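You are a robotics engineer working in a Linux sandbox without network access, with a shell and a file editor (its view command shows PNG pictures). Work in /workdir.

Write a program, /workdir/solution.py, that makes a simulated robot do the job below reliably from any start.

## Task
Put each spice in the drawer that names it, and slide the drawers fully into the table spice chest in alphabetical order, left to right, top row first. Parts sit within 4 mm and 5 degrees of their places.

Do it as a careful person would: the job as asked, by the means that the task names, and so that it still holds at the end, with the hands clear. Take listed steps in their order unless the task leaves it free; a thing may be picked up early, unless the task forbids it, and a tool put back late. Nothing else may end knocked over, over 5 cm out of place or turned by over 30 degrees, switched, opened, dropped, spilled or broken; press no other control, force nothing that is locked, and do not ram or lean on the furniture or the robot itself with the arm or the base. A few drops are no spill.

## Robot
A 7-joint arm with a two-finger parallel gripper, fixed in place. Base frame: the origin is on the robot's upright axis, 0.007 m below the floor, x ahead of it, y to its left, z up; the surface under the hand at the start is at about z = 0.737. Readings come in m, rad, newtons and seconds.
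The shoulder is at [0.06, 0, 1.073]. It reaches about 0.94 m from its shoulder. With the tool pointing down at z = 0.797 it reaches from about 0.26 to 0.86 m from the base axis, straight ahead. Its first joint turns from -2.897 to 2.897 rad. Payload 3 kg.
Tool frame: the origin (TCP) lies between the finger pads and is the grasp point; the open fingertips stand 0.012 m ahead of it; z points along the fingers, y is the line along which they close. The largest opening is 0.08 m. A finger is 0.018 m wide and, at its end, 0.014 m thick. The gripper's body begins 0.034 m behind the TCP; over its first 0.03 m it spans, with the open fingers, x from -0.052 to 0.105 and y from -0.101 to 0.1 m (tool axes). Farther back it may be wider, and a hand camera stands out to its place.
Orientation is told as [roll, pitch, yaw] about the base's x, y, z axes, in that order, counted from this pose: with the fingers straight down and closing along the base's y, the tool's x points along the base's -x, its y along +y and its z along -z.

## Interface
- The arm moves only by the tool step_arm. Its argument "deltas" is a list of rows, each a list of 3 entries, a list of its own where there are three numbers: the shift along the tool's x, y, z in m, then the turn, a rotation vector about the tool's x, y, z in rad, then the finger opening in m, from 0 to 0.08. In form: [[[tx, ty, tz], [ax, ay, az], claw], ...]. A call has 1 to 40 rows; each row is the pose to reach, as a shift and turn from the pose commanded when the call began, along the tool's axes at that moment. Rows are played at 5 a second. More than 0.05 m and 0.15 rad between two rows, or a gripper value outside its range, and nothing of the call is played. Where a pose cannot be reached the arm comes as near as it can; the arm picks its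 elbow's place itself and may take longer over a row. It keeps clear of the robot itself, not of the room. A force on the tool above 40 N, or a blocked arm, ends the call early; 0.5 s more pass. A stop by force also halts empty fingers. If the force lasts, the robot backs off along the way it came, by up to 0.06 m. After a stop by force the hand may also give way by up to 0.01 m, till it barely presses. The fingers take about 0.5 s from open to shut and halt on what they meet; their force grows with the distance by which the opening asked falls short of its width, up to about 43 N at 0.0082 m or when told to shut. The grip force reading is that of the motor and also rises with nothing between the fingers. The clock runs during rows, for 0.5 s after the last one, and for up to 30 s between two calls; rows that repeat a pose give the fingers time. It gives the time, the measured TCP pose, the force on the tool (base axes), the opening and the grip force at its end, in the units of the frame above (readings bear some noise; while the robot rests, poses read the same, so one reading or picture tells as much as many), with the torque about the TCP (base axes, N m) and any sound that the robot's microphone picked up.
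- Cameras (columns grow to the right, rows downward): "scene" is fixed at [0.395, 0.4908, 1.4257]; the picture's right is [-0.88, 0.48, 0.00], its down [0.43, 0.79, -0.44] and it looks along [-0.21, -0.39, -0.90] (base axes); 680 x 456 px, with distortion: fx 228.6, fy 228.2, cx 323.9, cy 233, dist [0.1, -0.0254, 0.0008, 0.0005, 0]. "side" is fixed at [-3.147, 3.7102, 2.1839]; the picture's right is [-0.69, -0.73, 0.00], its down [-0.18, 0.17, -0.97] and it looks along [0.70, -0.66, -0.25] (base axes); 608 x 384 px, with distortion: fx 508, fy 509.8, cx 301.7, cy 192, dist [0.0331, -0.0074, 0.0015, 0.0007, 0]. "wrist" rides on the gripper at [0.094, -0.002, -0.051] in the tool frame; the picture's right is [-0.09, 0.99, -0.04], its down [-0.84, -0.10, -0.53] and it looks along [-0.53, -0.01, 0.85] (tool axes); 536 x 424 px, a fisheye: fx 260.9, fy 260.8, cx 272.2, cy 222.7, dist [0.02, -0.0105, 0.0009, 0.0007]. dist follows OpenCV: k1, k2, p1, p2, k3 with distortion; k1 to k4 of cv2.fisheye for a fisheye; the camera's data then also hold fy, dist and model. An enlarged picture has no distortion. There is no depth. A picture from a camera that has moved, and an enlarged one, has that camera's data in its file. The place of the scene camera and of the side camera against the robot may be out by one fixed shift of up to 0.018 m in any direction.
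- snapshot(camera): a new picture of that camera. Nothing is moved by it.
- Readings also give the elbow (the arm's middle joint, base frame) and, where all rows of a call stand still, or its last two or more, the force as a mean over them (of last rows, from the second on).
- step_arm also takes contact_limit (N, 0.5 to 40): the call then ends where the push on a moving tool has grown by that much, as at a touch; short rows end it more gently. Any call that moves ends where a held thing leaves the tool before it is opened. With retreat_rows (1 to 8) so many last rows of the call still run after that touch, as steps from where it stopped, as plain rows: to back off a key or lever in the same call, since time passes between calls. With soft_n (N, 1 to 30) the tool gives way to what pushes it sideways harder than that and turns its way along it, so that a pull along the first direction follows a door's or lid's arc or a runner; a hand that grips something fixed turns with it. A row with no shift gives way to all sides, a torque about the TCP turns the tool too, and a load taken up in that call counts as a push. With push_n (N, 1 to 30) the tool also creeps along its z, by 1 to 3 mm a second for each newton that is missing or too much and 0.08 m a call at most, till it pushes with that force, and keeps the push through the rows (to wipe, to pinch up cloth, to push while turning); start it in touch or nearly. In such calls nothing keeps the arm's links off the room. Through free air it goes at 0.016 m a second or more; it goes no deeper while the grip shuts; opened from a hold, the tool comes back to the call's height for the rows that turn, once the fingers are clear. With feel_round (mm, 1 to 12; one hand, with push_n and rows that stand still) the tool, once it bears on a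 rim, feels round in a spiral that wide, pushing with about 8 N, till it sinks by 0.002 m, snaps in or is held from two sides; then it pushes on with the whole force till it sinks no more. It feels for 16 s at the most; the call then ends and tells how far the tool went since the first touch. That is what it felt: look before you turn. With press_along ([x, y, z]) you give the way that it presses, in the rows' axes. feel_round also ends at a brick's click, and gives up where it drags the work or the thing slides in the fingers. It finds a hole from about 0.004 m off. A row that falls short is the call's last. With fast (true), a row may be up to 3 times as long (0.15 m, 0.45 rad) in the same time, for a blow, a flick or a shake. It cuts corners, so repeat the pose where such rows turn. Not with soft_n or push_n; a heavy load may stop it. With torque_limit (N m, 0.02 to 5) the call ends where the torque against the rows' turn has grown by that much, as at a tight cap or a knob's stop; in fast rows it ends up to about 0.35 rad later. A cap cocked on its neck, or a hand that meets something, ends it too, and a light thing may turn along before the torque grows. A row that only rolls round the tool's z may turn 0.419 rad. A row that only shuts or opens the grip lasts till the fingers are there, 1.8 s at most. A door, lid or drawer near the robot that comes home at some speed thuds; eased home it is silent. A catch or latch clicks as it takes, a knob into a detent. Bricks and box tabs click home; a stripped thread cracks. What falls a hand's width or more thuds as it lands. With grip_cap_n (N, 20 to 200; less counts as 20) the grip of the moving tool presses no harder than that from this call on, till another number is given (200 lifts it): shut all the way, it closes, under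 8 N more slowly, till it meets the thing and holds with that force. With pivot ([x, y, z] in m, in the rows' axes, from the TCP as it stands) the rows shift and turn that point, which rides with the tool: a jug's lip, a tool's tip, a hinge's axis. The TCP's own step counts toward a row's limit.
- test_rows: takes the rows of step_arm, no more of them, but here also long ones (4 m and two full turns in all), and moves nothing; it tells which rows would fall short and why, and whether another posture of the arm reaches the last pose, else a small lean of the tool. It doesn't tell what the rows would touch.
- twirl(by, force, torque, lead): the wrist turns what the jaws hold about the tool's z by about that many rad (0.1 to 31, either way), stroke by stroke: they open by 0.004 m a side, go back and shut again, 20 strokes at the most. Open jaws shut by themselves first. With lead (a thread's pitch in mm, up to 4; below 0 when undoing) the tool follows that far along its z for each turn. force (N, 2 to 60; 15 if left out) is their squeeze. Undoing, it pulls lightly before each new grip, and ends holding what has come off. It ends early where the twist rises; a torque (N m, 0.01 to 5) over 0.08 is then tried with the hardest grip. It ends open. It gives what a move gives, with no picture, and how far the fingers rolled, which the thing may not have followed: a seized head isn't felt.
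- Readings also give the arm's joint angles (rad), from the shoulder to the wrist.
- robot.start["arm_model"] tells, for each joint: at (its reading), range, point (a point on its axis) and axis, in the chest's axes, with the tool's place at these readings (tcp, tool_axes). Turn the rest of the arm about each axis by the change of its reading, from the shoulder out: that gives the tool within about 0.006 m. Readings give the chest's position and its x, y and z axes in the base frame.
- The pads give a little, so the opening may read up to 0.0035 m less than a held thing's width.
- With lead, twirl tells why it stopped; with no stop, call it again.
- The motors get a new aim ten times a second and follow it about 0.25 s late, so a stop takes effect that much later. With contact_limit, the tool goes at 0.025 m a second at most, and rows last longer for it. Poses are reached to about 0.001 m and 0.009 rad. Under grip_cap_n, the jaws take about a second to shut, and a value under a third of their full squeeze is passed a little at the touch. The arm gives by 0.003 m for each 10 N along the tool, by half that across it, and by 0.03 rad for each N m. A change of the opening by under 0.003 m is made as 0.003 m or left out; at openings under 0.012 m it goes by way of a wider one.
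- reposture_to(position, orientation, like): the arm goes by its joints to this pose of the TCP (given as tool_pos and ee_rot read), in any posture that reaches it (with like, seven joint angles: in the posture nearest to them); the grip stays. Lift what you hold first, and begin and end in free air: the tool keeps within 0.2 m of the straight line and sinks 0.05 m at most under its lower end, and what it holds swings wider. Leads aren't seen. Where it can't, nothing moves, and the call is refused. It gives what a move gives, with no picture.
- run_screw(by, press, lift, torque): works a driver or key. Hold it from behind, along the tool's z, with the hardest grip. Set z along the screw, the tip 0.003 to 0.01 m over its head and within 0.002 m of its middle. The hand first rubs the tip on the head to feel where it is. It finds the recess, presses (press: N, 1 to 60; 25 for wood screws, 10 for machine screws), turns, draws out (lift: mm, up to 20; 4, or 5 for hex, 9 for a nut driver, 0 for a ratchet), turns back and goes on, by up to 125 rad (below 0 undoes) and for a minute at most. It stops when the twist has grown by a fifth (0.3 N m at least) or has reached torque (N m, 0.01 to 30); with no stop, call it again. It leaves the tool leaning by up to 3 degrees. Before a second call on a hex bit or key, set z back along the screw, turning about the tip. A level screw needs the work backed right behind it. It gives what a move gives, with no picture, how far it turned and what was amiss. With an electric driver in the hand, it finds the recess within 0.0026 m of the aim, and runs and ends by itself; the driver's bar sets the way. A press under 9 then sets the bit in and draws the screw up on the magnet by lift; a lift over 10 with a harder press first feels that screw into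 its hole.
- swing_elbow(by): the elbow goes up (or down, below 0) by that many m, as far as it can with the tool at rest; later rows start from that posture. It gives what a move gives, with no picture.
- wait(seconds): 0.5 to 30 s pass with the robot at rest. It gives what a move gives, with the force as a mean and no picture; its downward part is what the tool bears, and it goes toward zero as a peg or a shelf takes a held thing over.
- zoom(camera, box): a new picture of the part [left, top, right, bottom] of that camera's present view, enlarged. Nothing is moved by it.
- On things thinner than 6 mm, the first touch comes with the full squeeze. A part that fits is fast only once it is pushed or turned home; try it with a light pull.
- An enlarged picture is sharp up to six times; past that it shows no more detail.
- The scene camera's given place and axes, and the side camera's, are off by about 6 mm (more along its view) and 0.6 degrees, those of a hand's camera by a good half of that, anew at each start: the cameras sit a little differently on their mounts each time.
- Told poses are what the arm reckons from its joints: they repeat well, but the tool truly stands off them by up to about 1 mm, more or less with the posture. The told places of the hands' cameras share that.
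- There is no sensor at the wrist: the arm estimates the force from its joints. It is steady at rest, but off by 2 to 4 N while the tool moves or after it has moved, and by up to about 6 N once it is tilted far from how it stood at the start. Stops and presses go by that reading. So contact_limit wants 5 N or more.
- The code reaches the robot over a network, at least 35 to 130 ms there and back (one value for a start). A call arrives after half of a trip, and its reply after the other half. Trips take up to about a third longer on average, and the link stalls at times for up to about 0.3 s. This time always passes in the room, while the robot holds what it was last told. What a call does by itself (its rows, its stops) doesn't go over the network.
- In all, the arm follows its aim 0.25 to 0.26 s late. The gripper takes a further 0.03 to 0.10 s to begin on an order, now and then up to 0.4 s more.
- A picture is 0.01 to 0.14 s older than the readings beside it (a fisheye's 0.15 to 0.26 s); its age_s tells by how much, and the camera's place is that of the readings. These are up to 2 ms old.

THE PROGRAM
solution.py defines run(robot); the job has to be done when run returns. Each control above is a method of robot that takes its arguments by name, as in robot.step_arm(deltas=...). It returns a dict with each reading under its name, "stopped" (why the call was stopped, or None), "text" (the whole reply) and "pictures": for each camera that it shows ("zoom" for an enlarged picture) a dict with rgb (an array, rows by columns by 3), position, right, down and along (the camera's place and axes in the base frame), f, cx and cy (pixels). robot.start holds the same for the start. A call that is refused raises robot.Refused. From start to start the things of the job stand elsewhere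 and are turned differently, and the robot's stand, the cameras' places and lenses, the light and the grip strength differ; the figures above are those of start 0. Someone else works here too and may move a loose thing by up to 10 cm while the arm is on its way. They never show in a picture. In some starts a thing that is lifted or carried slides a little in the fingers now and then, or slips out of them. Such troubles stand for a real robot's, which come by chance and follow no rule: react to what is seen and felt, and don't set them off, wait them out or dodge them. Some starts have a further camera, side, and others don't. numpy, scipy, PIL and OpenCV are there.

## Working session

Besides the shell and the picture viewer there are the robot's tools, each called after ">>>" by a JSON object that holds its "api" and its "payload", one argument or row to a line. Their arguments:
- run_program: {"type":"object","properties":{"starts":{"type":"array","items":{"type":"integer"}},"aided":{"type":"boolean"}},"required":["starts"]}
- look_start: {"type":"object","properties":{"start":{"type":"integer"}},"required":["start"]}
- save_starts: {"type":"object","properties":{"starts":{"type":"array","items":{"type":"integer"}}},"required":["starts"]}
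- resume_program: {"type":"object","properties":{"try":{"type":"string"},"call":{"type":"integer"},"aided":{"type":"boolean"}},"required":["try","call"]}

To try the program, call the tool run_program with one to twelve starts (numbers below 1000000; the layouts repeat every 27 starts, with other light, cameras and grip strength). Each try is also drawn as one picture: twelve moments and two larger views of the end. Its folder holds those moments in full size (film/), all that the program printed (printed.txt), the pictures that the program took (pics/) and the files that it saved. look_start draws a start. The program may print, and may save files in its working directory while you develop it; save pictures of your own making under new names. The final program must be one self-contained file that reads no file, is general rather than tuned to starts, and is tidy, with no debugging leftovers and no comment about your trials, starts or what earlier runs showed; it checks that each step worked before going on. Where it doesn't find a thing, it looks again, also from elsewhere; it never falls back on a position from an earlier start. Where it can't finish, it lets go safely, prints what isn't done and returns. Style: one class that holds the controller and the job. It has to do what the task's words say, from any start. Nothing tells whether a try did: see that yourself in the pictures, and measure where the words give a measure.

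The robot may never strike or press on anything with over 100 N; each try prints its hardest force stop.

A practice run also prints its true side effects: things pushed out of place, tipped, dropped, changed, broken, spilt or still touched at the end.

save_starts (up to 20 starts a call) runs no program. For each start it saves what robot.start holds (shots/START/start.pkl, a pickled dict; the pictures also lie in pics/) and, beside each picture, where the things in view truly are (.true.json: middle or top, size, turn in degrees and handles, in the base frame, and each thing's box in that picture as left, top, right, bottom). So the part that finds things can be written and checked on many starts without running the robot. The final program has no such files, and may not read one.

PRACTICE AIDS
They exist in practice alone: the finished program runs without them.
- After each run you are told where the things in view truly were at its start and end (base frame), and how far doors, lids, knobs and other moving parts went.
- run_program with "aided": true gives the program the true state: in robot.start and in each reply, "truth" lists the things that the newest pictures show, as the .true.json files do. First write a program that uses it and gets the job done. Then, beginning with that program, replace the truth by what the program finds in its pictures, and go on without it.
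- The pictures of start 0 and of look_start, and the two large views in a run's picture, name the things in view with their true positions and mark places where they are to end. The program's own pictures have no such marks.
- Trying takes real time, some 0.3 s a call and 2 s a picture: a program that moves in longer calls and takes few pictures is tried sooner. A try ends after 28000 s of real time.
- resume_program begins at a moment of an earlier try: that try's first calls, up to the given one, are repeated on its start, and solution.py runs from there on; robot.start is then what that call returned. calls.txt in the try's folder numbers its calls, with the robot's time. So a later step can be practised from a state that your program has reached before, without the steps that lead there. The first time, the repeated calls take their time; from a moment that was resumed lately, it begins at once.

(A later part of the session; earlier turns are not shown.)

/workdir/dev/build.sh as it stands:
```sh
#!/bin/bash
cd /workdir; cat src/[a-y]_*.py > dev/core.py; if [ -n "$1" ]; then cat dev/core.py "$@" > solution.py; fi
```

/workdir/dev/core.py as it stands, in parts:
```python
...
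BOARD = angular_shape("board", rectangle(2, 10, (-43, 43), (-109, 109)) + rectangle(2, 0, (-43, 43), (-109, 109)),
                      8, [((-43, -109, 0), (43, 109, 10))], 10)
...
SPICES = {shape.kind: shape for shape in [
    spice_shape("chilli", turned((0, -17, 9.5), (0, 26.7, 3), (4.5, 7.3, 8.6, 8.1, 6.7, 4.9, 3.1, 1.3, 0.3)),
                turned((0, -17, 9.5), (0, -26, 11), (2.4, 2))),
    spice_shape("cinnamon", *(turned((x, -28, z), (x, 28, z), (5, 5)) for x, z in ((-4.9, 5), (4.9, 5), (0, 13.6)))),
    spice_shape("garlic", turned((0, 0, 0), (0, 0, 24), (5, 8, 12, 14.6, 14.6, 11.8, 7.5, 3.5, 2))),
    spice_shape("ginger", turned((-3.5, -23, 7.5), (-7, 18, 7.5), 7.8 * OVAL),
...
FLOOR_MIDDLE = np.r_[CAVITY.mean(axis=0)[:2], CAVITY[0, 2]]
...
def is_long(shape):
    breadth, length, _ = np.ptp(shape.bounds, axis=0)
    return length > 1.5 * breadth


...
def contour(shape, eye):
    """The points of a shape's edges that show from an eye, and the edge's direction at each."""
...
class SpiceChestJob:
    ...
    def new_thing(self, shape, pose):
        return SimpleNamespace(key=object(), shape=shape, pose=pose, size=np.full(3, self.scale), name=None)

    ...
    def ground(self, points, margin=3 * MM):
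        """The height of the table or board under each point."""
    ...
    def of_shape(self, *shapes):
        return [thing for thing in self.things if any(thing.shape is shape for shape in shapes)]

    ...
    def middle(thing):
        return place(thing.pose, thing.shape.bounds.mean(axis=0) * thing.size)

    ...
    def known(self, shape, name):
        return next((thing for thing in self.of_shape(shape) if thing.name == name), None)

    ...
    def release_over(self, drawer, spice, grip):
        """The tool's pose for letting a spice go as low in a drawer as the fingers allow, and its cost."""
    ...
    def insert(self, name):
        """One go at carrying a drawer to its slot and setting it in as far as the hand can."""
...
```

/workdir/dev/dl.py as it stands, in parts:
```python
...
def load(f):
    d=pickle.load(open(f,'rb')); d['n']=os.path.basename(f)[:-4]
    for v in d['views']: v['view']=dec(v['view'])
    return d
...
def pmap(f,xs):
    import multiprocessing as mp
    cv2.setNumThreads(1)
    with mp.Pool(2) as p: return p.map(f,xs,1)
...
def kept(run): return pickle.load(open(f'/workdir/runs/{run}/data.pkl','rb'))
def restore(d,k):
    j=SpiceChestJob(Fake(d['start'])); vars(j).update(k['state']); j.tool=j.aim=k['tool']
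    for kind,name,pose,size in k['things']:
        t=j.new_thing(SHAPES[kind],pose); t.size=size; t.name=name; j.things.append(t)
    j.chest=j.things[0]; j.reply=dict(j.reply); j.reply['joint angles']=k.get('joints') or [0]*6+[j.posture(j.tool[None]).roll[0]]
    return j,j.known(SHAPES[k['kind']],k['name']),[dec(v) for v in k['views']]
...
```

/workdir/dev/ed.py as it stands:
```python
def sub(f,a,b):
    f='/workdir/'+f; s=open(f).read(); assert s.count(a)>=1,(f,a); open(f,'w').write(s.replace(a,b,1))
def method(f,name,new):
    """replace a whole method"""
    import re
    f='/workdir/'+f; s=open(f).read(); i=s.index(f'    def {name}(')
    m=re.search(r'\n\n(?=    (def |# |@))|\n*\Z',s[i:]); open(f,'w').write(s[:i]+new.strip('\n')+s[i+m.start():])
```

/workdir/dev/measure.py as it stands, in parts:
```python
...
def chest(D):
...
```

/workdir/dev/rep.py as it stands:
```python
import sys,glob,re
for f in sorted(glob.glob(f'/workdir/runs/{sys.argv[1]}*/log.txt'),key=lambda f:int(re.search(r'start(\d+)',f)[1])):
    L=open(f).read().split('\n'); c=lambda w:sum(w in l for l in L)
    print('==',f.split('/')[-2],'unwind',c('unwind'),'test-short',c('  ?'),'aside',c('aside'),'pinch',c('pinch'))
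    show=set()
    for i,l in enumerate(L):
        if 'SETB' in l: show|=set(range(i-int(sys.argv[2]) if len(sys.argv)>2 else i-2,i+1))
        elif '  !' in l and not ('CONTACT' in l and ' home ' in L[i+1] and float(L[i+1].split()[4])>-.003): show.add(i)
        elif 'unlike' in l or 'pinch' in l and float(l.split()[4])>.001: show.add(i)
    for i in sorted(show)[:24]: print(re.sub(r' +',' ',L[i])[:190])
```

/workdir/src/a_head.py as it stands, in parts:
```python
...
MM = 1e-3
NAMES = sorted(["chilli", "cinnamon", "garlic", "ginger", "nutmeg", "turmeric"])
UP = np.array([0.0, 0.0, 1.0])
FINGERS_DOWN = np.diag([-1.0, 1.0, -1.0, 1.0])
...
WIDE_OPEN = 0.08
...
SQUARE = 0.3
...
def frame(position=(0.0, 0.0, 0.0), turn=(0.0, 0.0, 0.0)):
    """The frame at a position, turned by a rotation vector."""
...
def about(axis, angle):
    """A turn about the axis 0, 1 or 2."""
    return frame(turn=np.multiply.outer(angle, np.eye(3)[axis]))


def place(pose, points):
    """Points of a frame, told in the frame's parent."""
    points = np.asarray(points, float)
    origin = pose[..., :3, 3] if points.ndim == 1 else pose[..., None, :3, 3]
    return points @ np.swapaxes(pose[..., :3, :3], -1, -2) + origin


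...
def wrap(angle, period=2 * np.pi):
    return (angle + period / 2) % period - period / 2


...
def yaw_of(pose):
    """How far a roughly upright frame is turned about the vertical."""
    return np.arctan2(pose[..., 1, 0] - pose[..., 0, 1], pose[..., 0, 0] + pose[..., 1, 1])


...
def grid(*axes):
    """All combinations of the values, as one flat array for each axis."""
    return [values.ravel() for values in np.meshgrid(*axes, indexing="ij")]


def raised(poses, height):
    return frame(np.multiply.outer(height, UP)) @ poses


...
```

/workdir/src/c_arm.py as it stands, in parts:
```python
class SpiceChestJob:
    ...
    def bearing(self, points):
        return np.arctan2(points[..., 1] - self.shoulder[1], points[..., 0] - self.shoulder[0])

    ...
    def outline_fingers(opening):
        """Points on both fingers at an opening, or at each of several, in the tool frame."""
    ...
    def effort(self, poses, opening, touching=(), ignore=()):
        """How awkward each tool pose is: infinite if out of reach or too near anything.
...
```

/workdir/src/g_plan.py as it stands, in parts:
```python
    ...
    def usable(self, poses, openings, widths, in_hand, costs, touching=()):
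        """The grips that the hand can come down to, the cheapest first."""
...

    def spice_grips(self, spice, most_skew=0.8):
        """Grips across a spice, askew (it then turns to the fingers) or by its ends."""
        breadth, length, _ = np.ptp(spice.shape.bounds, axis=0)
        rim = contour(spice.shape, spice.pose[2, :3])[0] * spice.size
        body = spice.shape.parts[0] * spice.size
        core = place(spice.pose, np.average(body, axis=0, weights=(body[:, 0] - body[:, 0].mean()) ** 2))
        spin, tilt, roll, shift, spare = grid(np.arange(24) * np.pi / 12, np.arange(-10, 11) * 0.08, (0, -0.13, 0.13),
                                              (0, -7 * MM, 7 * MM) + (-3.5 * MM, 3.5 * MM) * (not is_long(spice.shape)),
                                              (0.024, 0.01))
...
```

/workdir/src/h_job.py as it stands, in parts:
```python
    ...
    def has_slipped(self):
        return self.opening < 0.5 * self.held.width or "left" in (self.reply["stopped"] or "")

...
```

View /workdir/view/a.png

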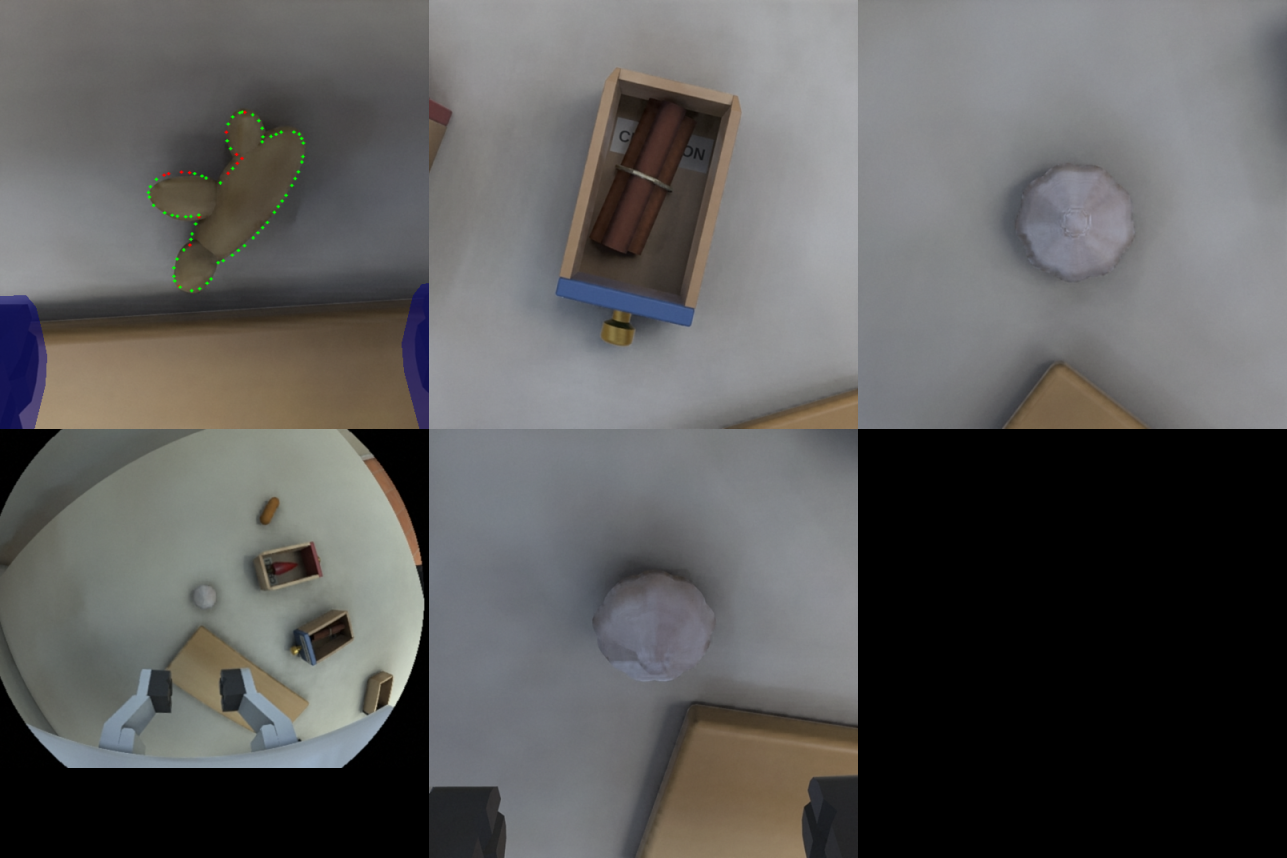

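```bash
cd /workdir && cat > /tmp/e.py <<'EOF'
import sys; sys.path.insert(0,'dev')
from ed import *
method('src/g_plan.py','spice_grips','''
    def spice_grips(self, spice, most_skew=np.pi / 2):
        """Grips across a spice, askew (it then turns to the fingers) or by its ends, but not where it tapers off."""
        breadth, length, _ = np.ptp(spice.shape.bounds, axis=0)
        rim = contour(spice.shape, spice.pose[2, :3])[0] * spice.size
        body = spice.shape.parts[0] * spice.size
        core = place(spice.pose, np.average(body, axis=0, weights=(body[:, 0] - body[:, 0].mean()) ** 2))
        shifts = np.array([0, -3.5, 3.5, -7, 7] + [-14, 14] * int(is_long(spice.shape))) * MM
        spin, tilt, roll, shift, spare = grid(
            np.arange(24) * np.pi / 12, np.arange(-10, 11) * 0.08, (0, -0.13, 0.13), shifts, (0.024, 0.01))
        skew = wrap(spin - np.pi / 2, np.pi)
        costs = 1.2 * tilt ** 2 + 5 * abs(roll) + 25 * (shift / length) ** 2 + 0.6 * (spare < 0.02)
        if is_long(spice.shape):
            by_ends = abs(skew) > 1.5
            costs += np.where(by_ends, 3.0, np.where(abs(skew) < most_skew, 2.5 * abs(skew), np.inf))
            costs += 150 * abs(shift * np.sin(skew))
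            skew[by_ends] = 0.0
        else:
            costs += 2 * (length / breadth - 1) * abs(np.sin(skew))
            skew[:] = 0.0
        lengthwise = np.arctan2(-spice.pose[0, 1], spice.pose[1, 1])
        upright = frame(core) @ about(2, lengthwise + spin) @ frame(np.outer(shift, (1, 0, 0)))
        x, y, _ = np.moveaxis(place(np.linalg.inv(upright) @ spice.pose, rim), -1, 0)

        def flanks(between):
            return np.where(between, y, -1).max(axis=1), np.where(between, y, 1).min(axis=1)

        left, right = flanks(abs(x) < 0.013 + 0.012 * abs(tilt)[:, None])
        taper = (np.subtract(*flanks(abs(x - 4 * MM) < 8 * MM)) - np.subtract(*flanks(abs(x + 4 * MM) < 8 * MM))) / (8 * MM)
        costs += np.where(abs(taper) > 1.2, np.inf, 2 * taper ** 2)
        widths = left - right
        openings = np.minimum(widths + spare, WIDE_OPEN)
        poses = upright @ frame(np.outer(left + right, (0, 0.5, 0))) @ about(0, roll) @ about(1, tilt) @ FINGERS_DOWN
        tips = place(poses, np.hstack([self.outline_fingers(opening)[:, :36] for opening in (openings, widths)]))
        lift = np.maximum((self.ground(tips) + 1.8 * MM - tips[..., 2]).max(axis=1), 3 * MM)
        costs += np.where(lift > 11 * MM, np.inf, (lift / 0.008) ** 2)
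        poses = raised(poses, lift)
        in_hand = np.linalg.inv(poses) @ frame(core) @ about(2, skew) @ frame(-core) @ spice.pose
        self.dbg = dict(poses=poses, skew=wrap(spin - np.pi / 2, np.pi), shift=shift, taper=taper, tilt=tilt, roll=roll)
        return self.usable(poses, openings, widths, in_hand, costs, [spice, *self.of_shape(BOARD)])
''')
EOF
python /tmp/e.py; dev/build.sh; cat > dev/t7.py <<'EOF'
from dl import *
np.set_printoptions(precision=3)
d=kept('017_start20'); k=[k for k in d['kept'] if k['n']==171][0]
j,t,V=restore(d,k)
def desc(g):
    D=j.dbg; i=np.abs(D['poses']-g.pose).sum(axis=(1,2)).argmin()
    return f"c{g.cost:.1f} sk{np.degrees(D['skew'][i]):.0f} sh{D['shift'][i]*1000:.0f} tp{D['taper'][i]:.2f} ti{D['tilt'][i]:.2f} ro{D['roll'][i]:.1f}"
t0=time.time(); G=j.spice_grips(t); print(len(G),time.time()-t0,[desc(g) for g in G[:6]])
m=j.middle(t)*(1,1,0)+j.table*UP
def one(n):
    out=[]
    for a in np.arange(0,360 if n in('ginger','chilli') else 180,20 if n!='garlic' else 100):
        s=j.new_thing(SPICES[n],frame(m)@about(2,np.radians(a)+j.bearing(m)-np.pi/2)); j.things=[x for x in j.things if x.shape.parts is None]+[s]
        G=j.spice_grips(s); out.append(f"{a}:"+(desc(G[0]) if G else 'NONE'))
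    return n+' '+' | '.join(out)
print('\n'.join(pmap(one,NAMES)))
EOF
python dev/t7.py; python - <<'EOF'
import pickle,numpy as np
T=pickle.load(open('/workdir/dev/truths.pkl','rb'))
print(type(T),list(T)[:3])
for a in (0,27,3,30):
    print(a,[(k[:8],np.round(v['centre'][:2],3).tolist(),v['yaw']) for k,v in sorted(T[a].items())][:6])
EOF
```

```text
31 0.6078846454620361 ['c6.3 sk60 sh0 tp-0.54 ti0.56 ro0.0', 'c6.3 sk75 sh0 tp0.25 ti0.56 ro0.0', 'c6.4 sk60 sh0 tp-0.54 ti0.64 ro0.0', 'c6.6 sk75 sh0 tp0.25 ti0.64 ro0.0', 'c6.7 sk60 sh-4 tp-0.05 ti0.64 ro0.0', 'c6.8 sk45 sh4 tp-0.57 ti0.64 ro0.0']
chilli 0:c2.5 sk0 sh4 tp0.00 ti0.56 ro0.0 | 20:c3.4 sk-15 sh0 tp-0.03 ti0.56 ro0.0 | 40:c4.5 sk-30 sh0 tp-0.24 ti0.56 ro0.0 | 60:c5.5 sk-60 sh0 tp-0.20 ti0.56 ro0.0 | 80:c6.2 sk-90 sh0 tp0.00 ti0.64 ro0.0 | 100:c6.7 sk60 sh4 tp0.19 ti0.64 ro0.0 | 120:c6.0 sk60 sh0 tp0.20 ti0.64 ro0.0 | 140:c4.9 sk30 sh4 tp0.08 ti0.64 ro0.0 | 160:c3.9 sk0 sh7 tp-0.24 ti0.64 ro0.0 | 180:c3.3 sk0 sh4 tp-0.08 ti0.64 ro0.0 | 200:c4.2 sk-15 sh4 tp-0.11 ti0.64 ro0.0 | 220:c5.3 sk-30 sh4 tp0.08 ti0.64 ro0.0 | 240:c6.0 sk-60 sh0 tp0.20 ti0.64 ro0.0 | 260:c6.2 sk-90 sh0 tp0.00 ti0.64 ro0.0 | 280:c6.0 sk60 sh0 tp-0.20 ti0.64 ro0.0 | 300:c5.3 sk45 sh4 tp-0.28 ti0.56 ro0.0 | 320:c4.1 sk15 sh0 tp-0.03 ti0.64 ro0.0 | 340:c2.9 sk0 sh4 tp0.00 ti0.56 ro0.0
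cinnamon 0:c3.5 sk0 sh4 tp0.00 ti0.56 ro0.0 | 20:c4.4 sk-15 sh4 tp-0.00 ti0.56 ro0.0 | 40:c5.6 sk-45 sh0 tp-0.34 ti0.56 ro0.0 | 60:c6.8 sk-75 sh0 tp-0.06 ti0.56 ro0.0 | 80:c6.4 sk-90 sh0 tp-0.00 ti0.56 ro0.0 | 100:c6.6 sk75 sh0 tp-0.06 ti0.56 ro0.0 | 120:c6.0 sk45 sh0 tp-0.34 ti0.64 ro0.0 | 140:c4.9 sk30 sh0 tp0.00 ti0.56 ro0.0 | 160:c4.0 sk0 sh7 tp0.00 ti0.56 ro0.0
garlic 0:c2.6 sk0 sh4 tp0.00 ti0.56 ro0.0 | 100:c2.6 sk75 sh4 tp-0.02 ti0.56 ro0.0
ginger 0:c2.7 sk0 sh4 tp-0.10 ti0.56 ro0.0 | 20:c3.6 sk-15 sh0 tp0.19 ti0.56 ro0.0 | 40:c5.2 sk-30 sh0 tp-0.38 ti0.56 ro0.0 | 60:c6.1 sk-60 sh-4 tp-0.15 ti0.56 ro0.0 | 80:c5.7 sk-90 sh0 tp0.00 ti0.56 ro0.0 | 100:c6.1 sk75 sh0 tp0.25 ti0.56 ro0.0 | 120:c5.5 sk45 sh0 tp-0.40 ti0.64 ro0.0 | 140:c4.6 sk30 sh0 tp-0.18 ti0.64 ro0.0 | 160:c3.8 sk15 sh4 tp-0.03 ti0.56 ro0.0 | 180:c3.2 sk0 sh7 tp0.08 ti0.56 ro0.0 | 200:c4.4 sk-15 sh7 tp0.09 ti0.56 ro0.0 | 220:c5.7 sk-30 sh4 tp0.38 ti0.64 ro0.0 | 240:c6.6 sk-60 sh4 tp0.15 ti0.64 ro0.0 | 260:c7.0 sk-90 sh4 tp-0.10 ti0.64 ro0.0 | 280:c7.4 sk-90 sh4 tp-0.10 ti0.64 ro0.0 | 300:c5.8 sk45 sh4 tp0.19 ti0.64 ro0.0 | 320:c4.6 sk30 sh0 tp0.18 ti0.64 ro0.0 | 340:c3.1 sk0 sh4 tp-0.10 ti0.56 ro0.0
nutmeg 0:c2.7 sk0 sh0 tp0.00 ti0.64 ro0.0 | 20:c3.0 sk-15 sh0 tp0.00 ti0.64 ro0.0 | 40:c3.1 sk-45 sh0 tp0.00 ti0.64 ro0.0 | 60:c3.2 sk-60 sh0 tp0.00 ti0.64 ro0.0 | 80:c3.4 sk-90 sh0 tp0.00 ti0.64 ro0.0 | 100:c3.3 sk75 sh0 tp0.00 ti0.64 ro0.0 | 120:c3.2 sk60 sh0 tp0.00 ti0.64 ro0.0 | 140:c3.1 sk30 sh0 tp0.00 ti0.64 ro0.0 | 160:c2.9 sk15 sh0 tp0.00 ti0.64 ro0.0
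turmeric 0:c2.9 sk0 sh4 tp0.00 ti0.56 ro0.0 | 20:c3.8 sk-15 sh4 tp0.00 ti0.56 ro0.0 | 40:c4.9 sk-30 sh0 tp0.00 ti0.64 ro0.0 | 60:c5.8 sk-60 sh0 tp0.00 ti0.64 ro0.0 | 80:c6.3 sk-90 sh0 tp0.00 ti0.64 ro0.0 | 100:c6.2 sk60 sh0 tp0.00 ti0.64 ro0.0 | 120:c5.4 sk45 sh0 tp0.00 ti0.64 ro0.0 | 140:c4.5 sk15 sh4 tp0.00 ti0.64 ro0.0 | 160:c3.5 sk0 sh7 tp0.00 ti0.56 ro0.0
<class 'dict'> [0, 1, 2]
0 [('beech sp', [0.858, 0.277], -28.0), ('chilli s', [0.344, 0.567], 82.0), ('cinnamon', [0.605, 0.319], -80.0), ('cinnamon', [0.86, 0.078], 148.0), ('dried ch', [0.454, 0.614], 141.0), ('garlic s', [0.495, 0.357], 170.0)]
27 [('beech sp', [0.858, 0.277], -28.0), ('chilli s', [0.344, 0.567], 82.0), ('cinnamon', [0.605, 0.319], -80.0), ('cinnamon', [0.86, 0.078], 148.0), ('dried ch', [0.454, 0.614], 141.0), ('garlic s', [0.495, 0.357], 170.0)]
3 [('beech sp', [0.836, -0.133], -95.0), ('chilli s', [0.672, -0.072], -91.0), ('cinnamon', [0.614, -0.146], -85.0), ('cinnamon', [0.495, 0.059], -102.0), ('dried ch', [0.713, 0.43], -68.0), ('garlic s', [0.513, 0.318], -86.0)]
30 [('beech sp', [0.836, -0.133], -95.0), ('chilli s', [0.672, -0.072], -91.0), ('cinnamon', [0.614, -0.146], -85.0), ('cinnamon', [0.495, 0.059], -102.0), ('dried ch', [0.713, 0.43], -68.0), ('garlic s', [0.513, 0.318], -86.0)]
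```

```bash
cd /workdir && sed -i '/self.dbg/d' src/g_plan.py && cat > /tmp/e.py <<'EOF'
import sys; sys.path.insert(0,'dev')
from ed import *
sub('src/h_job.py','self.opening < 0.5 * self.held.width or','self.opening < min(0.5 * self.held.width, 3 * MM) or')
EOF
python /tmp/e.py; dev/build.sh dev/trace.py
```

```text
(no output)
```

>>> {"api": "run_program", "payload": {
  "starts": [20,22,23,24,25,26],
  "aided": true
}}

```text
start 20: the program ran to its end; ended at 917 s after 552 calls; force stops 0; side effects: none; picture: runs/018_start20/film.png
truly, at the start (base frame, m): chilli spice drawer middle [0.59, -0.331, 0.747], turned -104.0 degrees; dried chilli middle [0.774, 0.325, 0.748], turned -167.0 degrees; cinnamon spice drawer middle [0.595, -0.221, 0.747], turned 84.0 degrees; cinnamon bundle middle [0.798, -0.19, 0.745], turned 69.0 degrees; garlic spice drawer middle [0.46, 0.494, 0.747], turned 127.0 degrees; small garlic bulb middle [0.712, -0.35, 0.743], turned -34.0 degrees; ginger spice drawer middle [0.507, 0.3, 0.747], turned 20.0 degrees; ginger root middle [0.845, 0.387, 0.738], turned 45.0 degrees; nutmeg spice drawer middle [0.617, 0.139, 0.747], turned 178.0 degrees; large nutmeg middle [0.823, 0.205, 0.74], turned 105.0 degrees; turmeric spice drawer middle [0.512, -0.02, 0.747], turned 159.0 degrees; turmeric finger middle [0.573, -0.413, 0.738], turned 122.0 degrees; beech spice board middle [0.73, -0.204, 0.736], turned -66.0 degrees; table spice chest middle [0.731, 0.04, 0.791], turned -89.0 degrees
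truly, at the end (base frame, m): chilli spice drawer middle [0.721, 0.095, 0.822], turned -89.0 degrees; cinnamon spice drawer middle [0.722, 0.04, 0.822], turned -89.0 degrees; garlic spice drawer middle [0.723, -0.016, 0.822], turned -89.0 degrees; ginger spice drawer middle [0.721, 0.096, 0.779], turned -89.0 degrees; nutmeg spice drawer middle [0.722, 0.039, 0.779], turned -89.0 degrees; turmeric spice drawer middle [0.723, -0.016, 0.779], turned -89.0 degrees; table spice chest middle [0.732, 0.04, 0.791], turned -89.0 degrees
ginger: it slipped out of the fingers
cpu 129

start 22: the program ran to its end; ended at 795 s after 455 calls; force stops 0; side effects: none; picture: runs/018_start22/film.png
truly, at the start (base frame, m): chilli spice drawer middle [0.436, 0.321, 0.755], turned -172.0 degrees; dried chilli middle [0.765, 0.272, 0.755], turned -73.0 degrees; cinnamon spice drawer middle [0.598, 0.357, 0.755], turned 1.0 degrees; cinnamon bundle middle [0.815, -0.177, 0.747], turned 42.0 degrees; garlic spice drawer middle [0.594, -0.436, 0.755], turned 105.0 degrees; small garlic bulb middle [0.708, -0.327, 0.751], turned -75.0 degrees; ginger spice drawer middle [0.537, 0.031, 0.755], turned -132.0 degrees; ginger root middle [0.5, 0.13, 0.746], turned 73.0 degrees; nutmeg spice drawer middle [0.521, -0.177, 0.755], turned 81.0 degrees; large nutmeg middle [0.563, 0.474, 0.747], turned -1.0 degrees; turmeric spice drawer middle [0.525, 0.185, 0.755], turned 66.0 degrees; turmeric finger middle [0.627, -0.082, 0.745], turned 110.0 degrees; table spice chest middle [0.73, 0.029, 0.8], turned -43.0 degrees
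truly, at the end (base frame, m): chilli spice drawer middle [0.68, 0.06, 0.833], turned -43.0 degrees; cinnamon spice drawer middle [0.723, 0.02, 0.833], turned -43.0 degrees; garlic spice drawer middle [0.766, -0.019, 0.833], turned -43.0 degrees; ginger spice drawer middle [0.681, 0.06, 0.789], turned -43.0 degrees; nutmeg spice drawer middle [0.723, 0.02, 0.789], turned -43.0 degrees; turmeric spice drawer middle [0.765, -0.019, 0.789], turned -43.0 degrees; table spice chest middle [0.73, 0.029, 0.8], turned -43.0 degrees
cpu 135

start 23: the program ran to its end; ended at 926 s after 537 calls; force stops 0; side effects: none; picture: runs/018_start23/film.png
truly, at the start (base frame, m): chilli spice drawer middle [0.57, 0.263, 0.75], turned 78.0 degrees; dried chilli middle [0.708, 0.208, 0.749], turned 140.0 degrees; cinnamon spice drawer middle [0.569, -0.304, 0.75], turned -122.0 degrees; cinnamon bundle middle [0.609, -0.085, 0.742], turned -173.0 degrees; garlic spice drawer middle [0.487, 0.126, 0.75], turned 147.0 degrees; small garlic bulb middle [0.474, -0.206, 0.746], turned -21.0 degrees; ginger spice drawer middle [0.653, -0.519, 0.75], turned -52.0 degrees; nutmeg spice drawer middle [0.612, 0.431, 0.75], turned -113.0 degrees; large nutmeg middle [0.555, -0.031, 0.742], turned 136.0 degrees; turmeric spice drawer middle [0.591, -0.196, 0.75], turned 96.0 degrees; turmeric finger middle [0.555, -0.115, 0.74], turned 52.0 degrees; table spice chest middle [0.71, -0.027, 0.796], turned -90.0 degrees
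truly, at the end (base frame, m): chilli spice drawer middle [0.699, 0.032, 0.828], turned -90.0 degrees; cinnamon spice drawer middle [0.699, -0.027, 0.828], turned -90.0 degrees; garlic spice drawer middle [0.699, -0.086, 0.828], turned -90.0 degrees; ginger spice drawer middle [0.699, 0.031, 0.784], turned -90.0 degrees; nutmeg spice drawer middle [0.699, -0.027, 0.784], turned -90.0 degrees; turmeric spice drawer middle [0.699, -0.086, 0.784], turned -90.0 degrees; table spice chest middle [0.71, -0.027, 0.796], turned -90.0 degrees
cpu 145

start 24: the program ran to its end; ended at 821 s after 475 calls; force stops 0; side effects: none; picture: runs/018_start24/film.png
truly, at the start (base frame, m): chilli spice drawer middle [0.54, -0.258, 0.745], turned 110.0 degrees; dried chilli middle [0.727, 0.327, 0.745], turned -134.0 degrees; cinnamon spice drawer middle [0.484, 0.228, 0.745], turned -117.0 degrees; cinnamon bundle middle [0.457, -0.217, 0.737], turned -36.0 degrees; garlic spice drawer middle [0.53, -0.158, 0.745], turned -93.0 degrees; small garlic bulb middle [0.779, -0.197, 0.74], turned -137.0 degrees; ginger spice drawer middle [0.356, 0.455, 0.745], turned 27.0 degrees; ginger root middle [0.796, 0.352, 0.735], turned 121.0 degrees; nutmeg spice drawer middle [0.611, 0.311, 0.745], turned -7.0 degrees; large nutmeg middle [0.542, 0.11, 0.737], turned -59.0 degrees; turmeric spice drawer middle [0.538, -0.003, 0.745], turned 167.0 degrees; turmeric finger middle [0.562, -0.388, 0.735], turned 73.0 degrees; oak spice board middle [0.719, 0.347, 0.733], turned -96.0 degrees; table spice chest middle [0.697, 0.073, 0.788], turned -144.0 degrees
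truly, at the end (base frame, m): chilli spice drawer middle [0.738, 0.114, 0.819], turned -145.0 degrees; cinnamon spice drawer middle [0.692, 0.082, 0.819], turned -145.0 degrees; garlic spice drawer middle [0.647, 0.049, 0.819], turned -145.0 degrees; ginger spice drawer middle [0.737, 0.114, 0.777], turned -145.0 degrees; nutmeg spice drawer middle [0.692, 0.081, 0.777], turned -145.0 degrees; turmeric spice drawer middle [0.646, 0.049, 0.777], turned -145.0 degrees; table spice chest middle [0.697, 0.073, 0.788], turned -145.0 degrees
cpu 142

start 25: the program ran to its end; ended at 1001 s after 585 calls; force stops 0; side effects: none; picture: runs/018_start25/film.png
truly, at the start (base frame, m): chilli spice drawer middle [0.546, -0.188, 0.741], turned 150.0 degrees; dried chilli middle [0.74, 0.276, 0.741], turned -61.0 degrees; cinnamon spice drawer middle [0.538, 0.116, 0.741], turned 162.0 degrees; cinnamon bundle middle [0.76, -0.093, 0.733], turned -74.0 degrees; garlic spice drawer middle [0.608, 0.22, 0.741], turned 42.0 degrees; small garlic bulb middle [0.641, -0.322, 0.739], turned 37.0 degrees; ginger spice drawer middle [0.486, -0.01, 0.741], turned 79.0 degrees; ginger root middle [0.751, 0.463, 0.731], turned 159.0 degrees; nutmeg spice drawer middle [0.511, 0.455, 0.741], turned 125.0 degrees; large nutmeg middle [0.758, 0.222, 0.744], turned 126.0 degrees; turmeric spice drawer middle [0.44, -0.281, 0.741], turned -176.0 degrees; turmeric finger middle [0.792, -0.211, 0.731], turned 41.0 degrees; table spice chest middle [0.699, 0.057, 0.785], turned -64.0 degrees
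truly, at the end (base frame, m): chilli spice drawer middle [0.666, 0.104, 0.816], turned -65.0 degrees; cinnamon spice drawer middle [0.69, 0.053, 0.816], turned -65.0 degrees; cinnamon bundle middle [0.76, -0.093, 0.733], turned -74.0 degrees; garlic spice drawer middle [0.714, 0.002, 0.816], turned -65.0 degrees; ginger spice drawer middle [0.666, 0.104, 0.773], turned -65.0 degrees; nutmeg spice drawer middle [0.69, 0.053, 0.773], turned -65.0 degrees; turmeric spice drawer middle [0.714, 0.002, 0.773], turned -65.0 degrees; table spice chest middle [0.699, 0.058, 0.785], turned -65.0 degrees
cinnamon: it slipped out of the fingers
Not done: fill the cinnamon drawer
cpu 141

start 26: the program ran to its end; ended at 810 s after 476 calls; force stops 0; side effects: none; picture: runs/018_start26/film.png
truly, at the start (base frame, m): chilli spice drawer middle [0.543, -0.334, 0.752], turned 86.0 degrees; dried chilli middle [0.83, 0.256, 0.752], turned -12.0 degrees; cinnamon spice drawer middle [0.513, 0.417, 0.752], turned -13.0 degrees; cinnamon bundle middle [0.67, -0.325, 0.744], turned 118.0 degrees; garlic spice drawer middle [0.569, -0.205, 0.752], turned 174.0 degrees; small garlic bulb middle [0.504, 0.024, 0.748], turned 66.0 degrees; ginger spice drawer middle [0.57, -0.029, 0.752], turned 154.0 degrees; ginger root middle [0.705, 0.401, 0.742], turned 42.0 degrees; nutmeg spice drawer middle [0.552, 0.289, 0.752], turned -63.0 degrees; large nutmeg middle [0.754, 0.201, 0.754], turned 169.0 degrees; turmeric spice drawer middle [0.52, 0.167, 0.752], turned -109.0 degrees; turmeric finger middle [0.635, -0.08, 0.742], turned 158.0 degrees
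truly, at the end (base frame, m): chilli spice drawer middle [0.671, 0.037, 0.826], turned -34.0 degrees; dried chilli middle [0.674, 0.041, 0.82], turned 145.0 degrees; cinnamon spice drawer middle [0.717, 0.006, 0.826], turned -34.0 degrees; cinnamon bundle middle [0.72, 0.016, 0.822], turned 144.0 degrees; garlic spice drawer middle [0.762, -0.025, 0.826], turned -34.0 degrees; small garlic bulb middle [0.767, -0.017, 0.825], turned -17.0 degrees; ginger spice drawer middle [0.67, 0.038, 0.784], turned -34.0 degrees; ginger root middle [0.675, 0.046, 0.778], turned 146.0 degrees; nutmeg spice drawer middle [0.716, 0.006, 0.784], turned -34.0 degrees; large nutmeg middle [0.721, 0.013, 0.78], turned -137.0 degrees; turmeric spice drawer middle [0.763, -0.026, 0.784], turned -34.0 degrees; turmeric finger middle [0.767, -0.02, 0.778], turned 145.0 degrees; table spice chest middle [0.722, 0.015, 0.795], turned -34.0 degrees
cpu 143
```

```bash
cd /workdir && python dev/rep.py 018 4; echo; sed -n '1,32p' runs/018_start25/log.txt | cut -c1-170
```

```text
== 018_start20 unwind 10 test-short 0 aside 2 pinch 0
168 aside ginger cost6.0+2.8 lean0.56 q7 -2.7 r0.87 w41 out0 err[1. 0.2 0.2] yaw-1.3 tilt0.0/0 age0 
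171 hover ginger 0.7132 err[ 1.2 0.4 -0. ] yaw-0.8 tilt2.2/0 age0 
174 grip ginger [0.0377, 0.0411] err[-0.2 0.3 0. ] yaw-1.8 tilt2.2/0 age0 
177 ! step_arm stopped in row 13: the held thing left the tool 0.0 [] [-1. -0.6 -1. ] [ 0.5 0.79 0.13 1.76 -1.2 0.57 -1.18]
177 SETBACK it slipped out of the fingers
== 018_start22 unwind 2 test-short 0 aside 0 pinch 0
== 018_start23 unwind 10 test-short 0 aside 1 pinch 4
== 018_start24 unwind 2 test-short 0 aside 1 pinch 0
== 018_start25 unwind 4 test-short 0 aside 7 pinch 0
114 aside cinnamon D cost1.4+2.1 lean0.30 q7 1.6 r0.48 w48 out0 err[ 0.6 0. -0.9] yaw0.4 tilt0.0/0 age0 
117 hover cinnamon D 0.7662 err[ 0.5 -0.5 -0.9] yaw-0.1 tilt0.0/0 age0 
120 grip cinnamon D [0.0475, 0.0475] err[ 0.2 0.4 -0.9] yaw-0.1 tilt0.0/0 age0 
123 ! step_arm stopped in row 15: the held thing left the tool 0.0 [] [-1.1 -1.2 0. ] [-0.13 0.44 0.43 2.42 0.12 0.5 0.83]
123 SETBACK it slipped out of the fingers
248 ! step_arm stopped in row 9: CONTACT 0.0475 [] [-0.2 -0.6 0.1] [ 0.2 0.54 0.33 2.4 -0.65 0.28 0.93]
515 unlike [-0.33 0.03 0.24 2.3 -1.23 0.48 -2.01] [-0.489, 0.026, 0.394, 2.3, -1.234, 0.482, -2.014]
== 018_start26 unwind 1 test-short 0 aside 1 pinch 0

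94 fill chilli  cost1.0+1.8 lean0.00 q7 -0.1 r0.73 w17 out0 err[-1.1 -3.   0.4] yaw-0.1 tilt0.0/9 age0 
97 hover chilli  0.7528 err[-1.  -3.   1.3] yaw-0.5 tilt2.1/9 age0 
100 grip chilli  [0.0149, 0.0174] err[-1.5 -3.9  1.3] yaw-1.5 tilt2.1/9 age0 
104 refit chilli D 0.9276 err[ 0.4 -1.1 -0.9] yaw0.4 tilt0.0/0 age0 
106 release chilli  None err[-0.4 -2.1  2.3] yaw-1.8 tilt2.2/9 age0 
111 inside None  [0.7983, 1.1094, 0.0071] err[ 0.  -4.4  1.3] yaw0.6 tilt0.0/9 age0 
114 aside cinnamon D cost1.4+2.1 lean0.30 q7 1.6 r0.48 w48 out0 err[ 0.6  0.  -0.9] yaw0.4 tilt0.0/0 age0 
117 hover cinnamon D 0.7662 err[ 0.5 -0.5 -0.9] yaw-0.1 tilt0.0/0 age0 
120 grip cinnamon D [0.0475, 0.0475] err[ 0.2  0.4 -0.9] yaw-0.1 tilt0.0/0 age0 
123   ! step_arm stopped in row 15: the held thing left the tool 0.0 [] [-1.1 -1.2  0. ] [-0.13  0.44  0.43  2.42  0.12  0.5   0.83]
123 SETBACK it slipped out of the fingers
143 aside cinnamon D cost0.4+1.8 lean0.00 q7 -1.8 r0.44 w48 out0 err[ 1.2 -1.2 -0.9] yaw-0.5 tilt0.0/0 age0 
146 hover cinnamon D 0.8055 err[ 0.7 -1.4 -0.9] yaw-0.5 tilt0.0/0 age0 
149 grip cinnamon D [0.0475, 0.0475] err[ 0.7 -1.4 -0.9] yaw0.5 tilt0.0/0 age0 
162 aside cinnamon D cost0.4+1.4 lean0.00 q7 0.5 r0.47 w48 out0 err[ 0.3 -0.7 -0.8] yaw-0.4 tilt0.1/0 age0 
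165 hover cinnamon D 0.8043 err[-1.  -0.6 -0.8] yaw-0.4 tilt0.1/0 age0 
168 grip cinnamon D [0.0475, 0.0475] err[-1.  -0.6 -0.8] yaw-0.4 tilt0.1/0 age0 
181 aside cinnamon D cost0.4+1.4 lean0.00 q7 0.5 r0.47 w48 out0 err[-0.2 -1.1 -0.3] yaw-0.4 tilt0.2/0 age0 
184 hover cinnamon D 0.7991 err[-0.5 -1.7 -0.3] yaw-0.4 tilt0.2/0 age0 
187 grip cinnamon D [0.0475, 0.0475] err[-0.5 -1.7 -0.3] yaw-0.4 tilt0.2/0 age0 
200 aside cinnamon D cost0.4+1.4 lean0.00 q7 0.5 r0.47 w48 out0 err[-0.6 -1.1  0.1] yaw-0.4 tilt0.2/0 age0 
203 hover cinnamon D 0.7596 err[-0.8 -2.1  0.1] yaw-0.4 tilt0.2/0 age0 
206 grip cinnamon D [0.0475, 0.0475] err[-0.8 -2.1  0.1] yaw-0.4 tilt0.2/0 age0 
219 aside cinnamon D cost0.4+1.4 lean0.00 q7 0.5 r0.47 w48 out0 err[-1.  -1.3  0.3] yaw-0.4 tilt0.2/0 age0 
222 hover cinnamon D 0.7406 err[-1.2 -2.1  0.3] yaw-0.3 tilt0.2/0 age0 
225 grip cinnamon D [0.0475, 0.0475] err[-1.2 -2.1  0.3] yaw-0.3 tilt0.2/0 age0 
238 aside cinnamon D cost0.4+1.4 lean0.00 q7 0.5 r0.47 w48 out0 err[-0.7 -1.3  0.3] yaw-0.3 tilt0.2/0 age0 
241 hover cinnamon D 0.7187 err[-0.8 -2.3  0.3] yaw-0.3 tilt0.2/0 age0 
244 grip cinnamon D [0.0475, 0.0475] err[-0.8 -2.3  0.3] yaw-0.3 tilt0.2/0 age0 
248   ! step_arm stopped in row 9: CONTACT 0.0475 [] [-0.2 -0.6  0.1] [ 0.2   0.54  0.33  2.4  -0.65  0.28  0.93]
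254 fill garlic  cost0.6+1.8 lean0.00 q7 -1.5 r0.66 w30 out0 err[ 2.  -1.9 -3.8] yaw94.3 tilt0.0/38 age0 
257 hover garlic  0.8507 err[ 2.  -0.9 -0.7] yaw96.2 tilt22.3/38 age0 
```

```bash
cd /workdir && cat > dev/t7.py <<'EOF'
from dl import *
np.set_printoptions(precision=3)
d=kept('018_start25')
for n in (114,181):
    k=[k for k in d['kept'] if k['n']==n][0]
    j,dr,V=restore(d,k); s=j.known(SPICES['cinnamon'],'cinnamon')
    print(place(np.linalg.inv(j.chest.pose),j.middle(s)),np.degrees(yaw_of(s.pose)-yaw_of(j.chest.pose)))
    G=j.spice_grips(s,SQUARE); G2=j.spice_grips(s); print(len(G),len(G2),[(round(g.cost,1),round(g.width*1000)) for g in G2[:5]])
    for h in (.045,.055):
        over = dr.pose @ frame(FLOOR_MIDDLE + h * UP) @ about(2, (-np.pi / 2, np.pi / 2)) @ FINGERS_DOWN
        print(j.effort(over,.03))
    print([(round(g.cost,1),np.arccos(-g.pose[2,2]).round(2),round(j.release_over(dr,s,g).cost,1)) for g in G[:8]])
EOF
python dev/t7.py
```

```text
[ 0.162 -0.009  0.01 ] 169.95060440106323
0 130 [(np.float64(4.4), 50), (np.float64(4.9), 51), (np.float64(4.9), 53), (np.float64(5.0), 50), (np.float64(5.1), 53)]
[inf inf]
[inf inf]
[]
[ 0.162 -0.008  0.01 ] 169.99024451133758
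0 141 [(np.float64(4.2), 51), (np.float64(4.3), 50), (np.float64(4.8), 51), (np.float64(4.9), 53), (np.float64(4.9), 50)]
[inf inf]
[0.246 0.243]
[]
```

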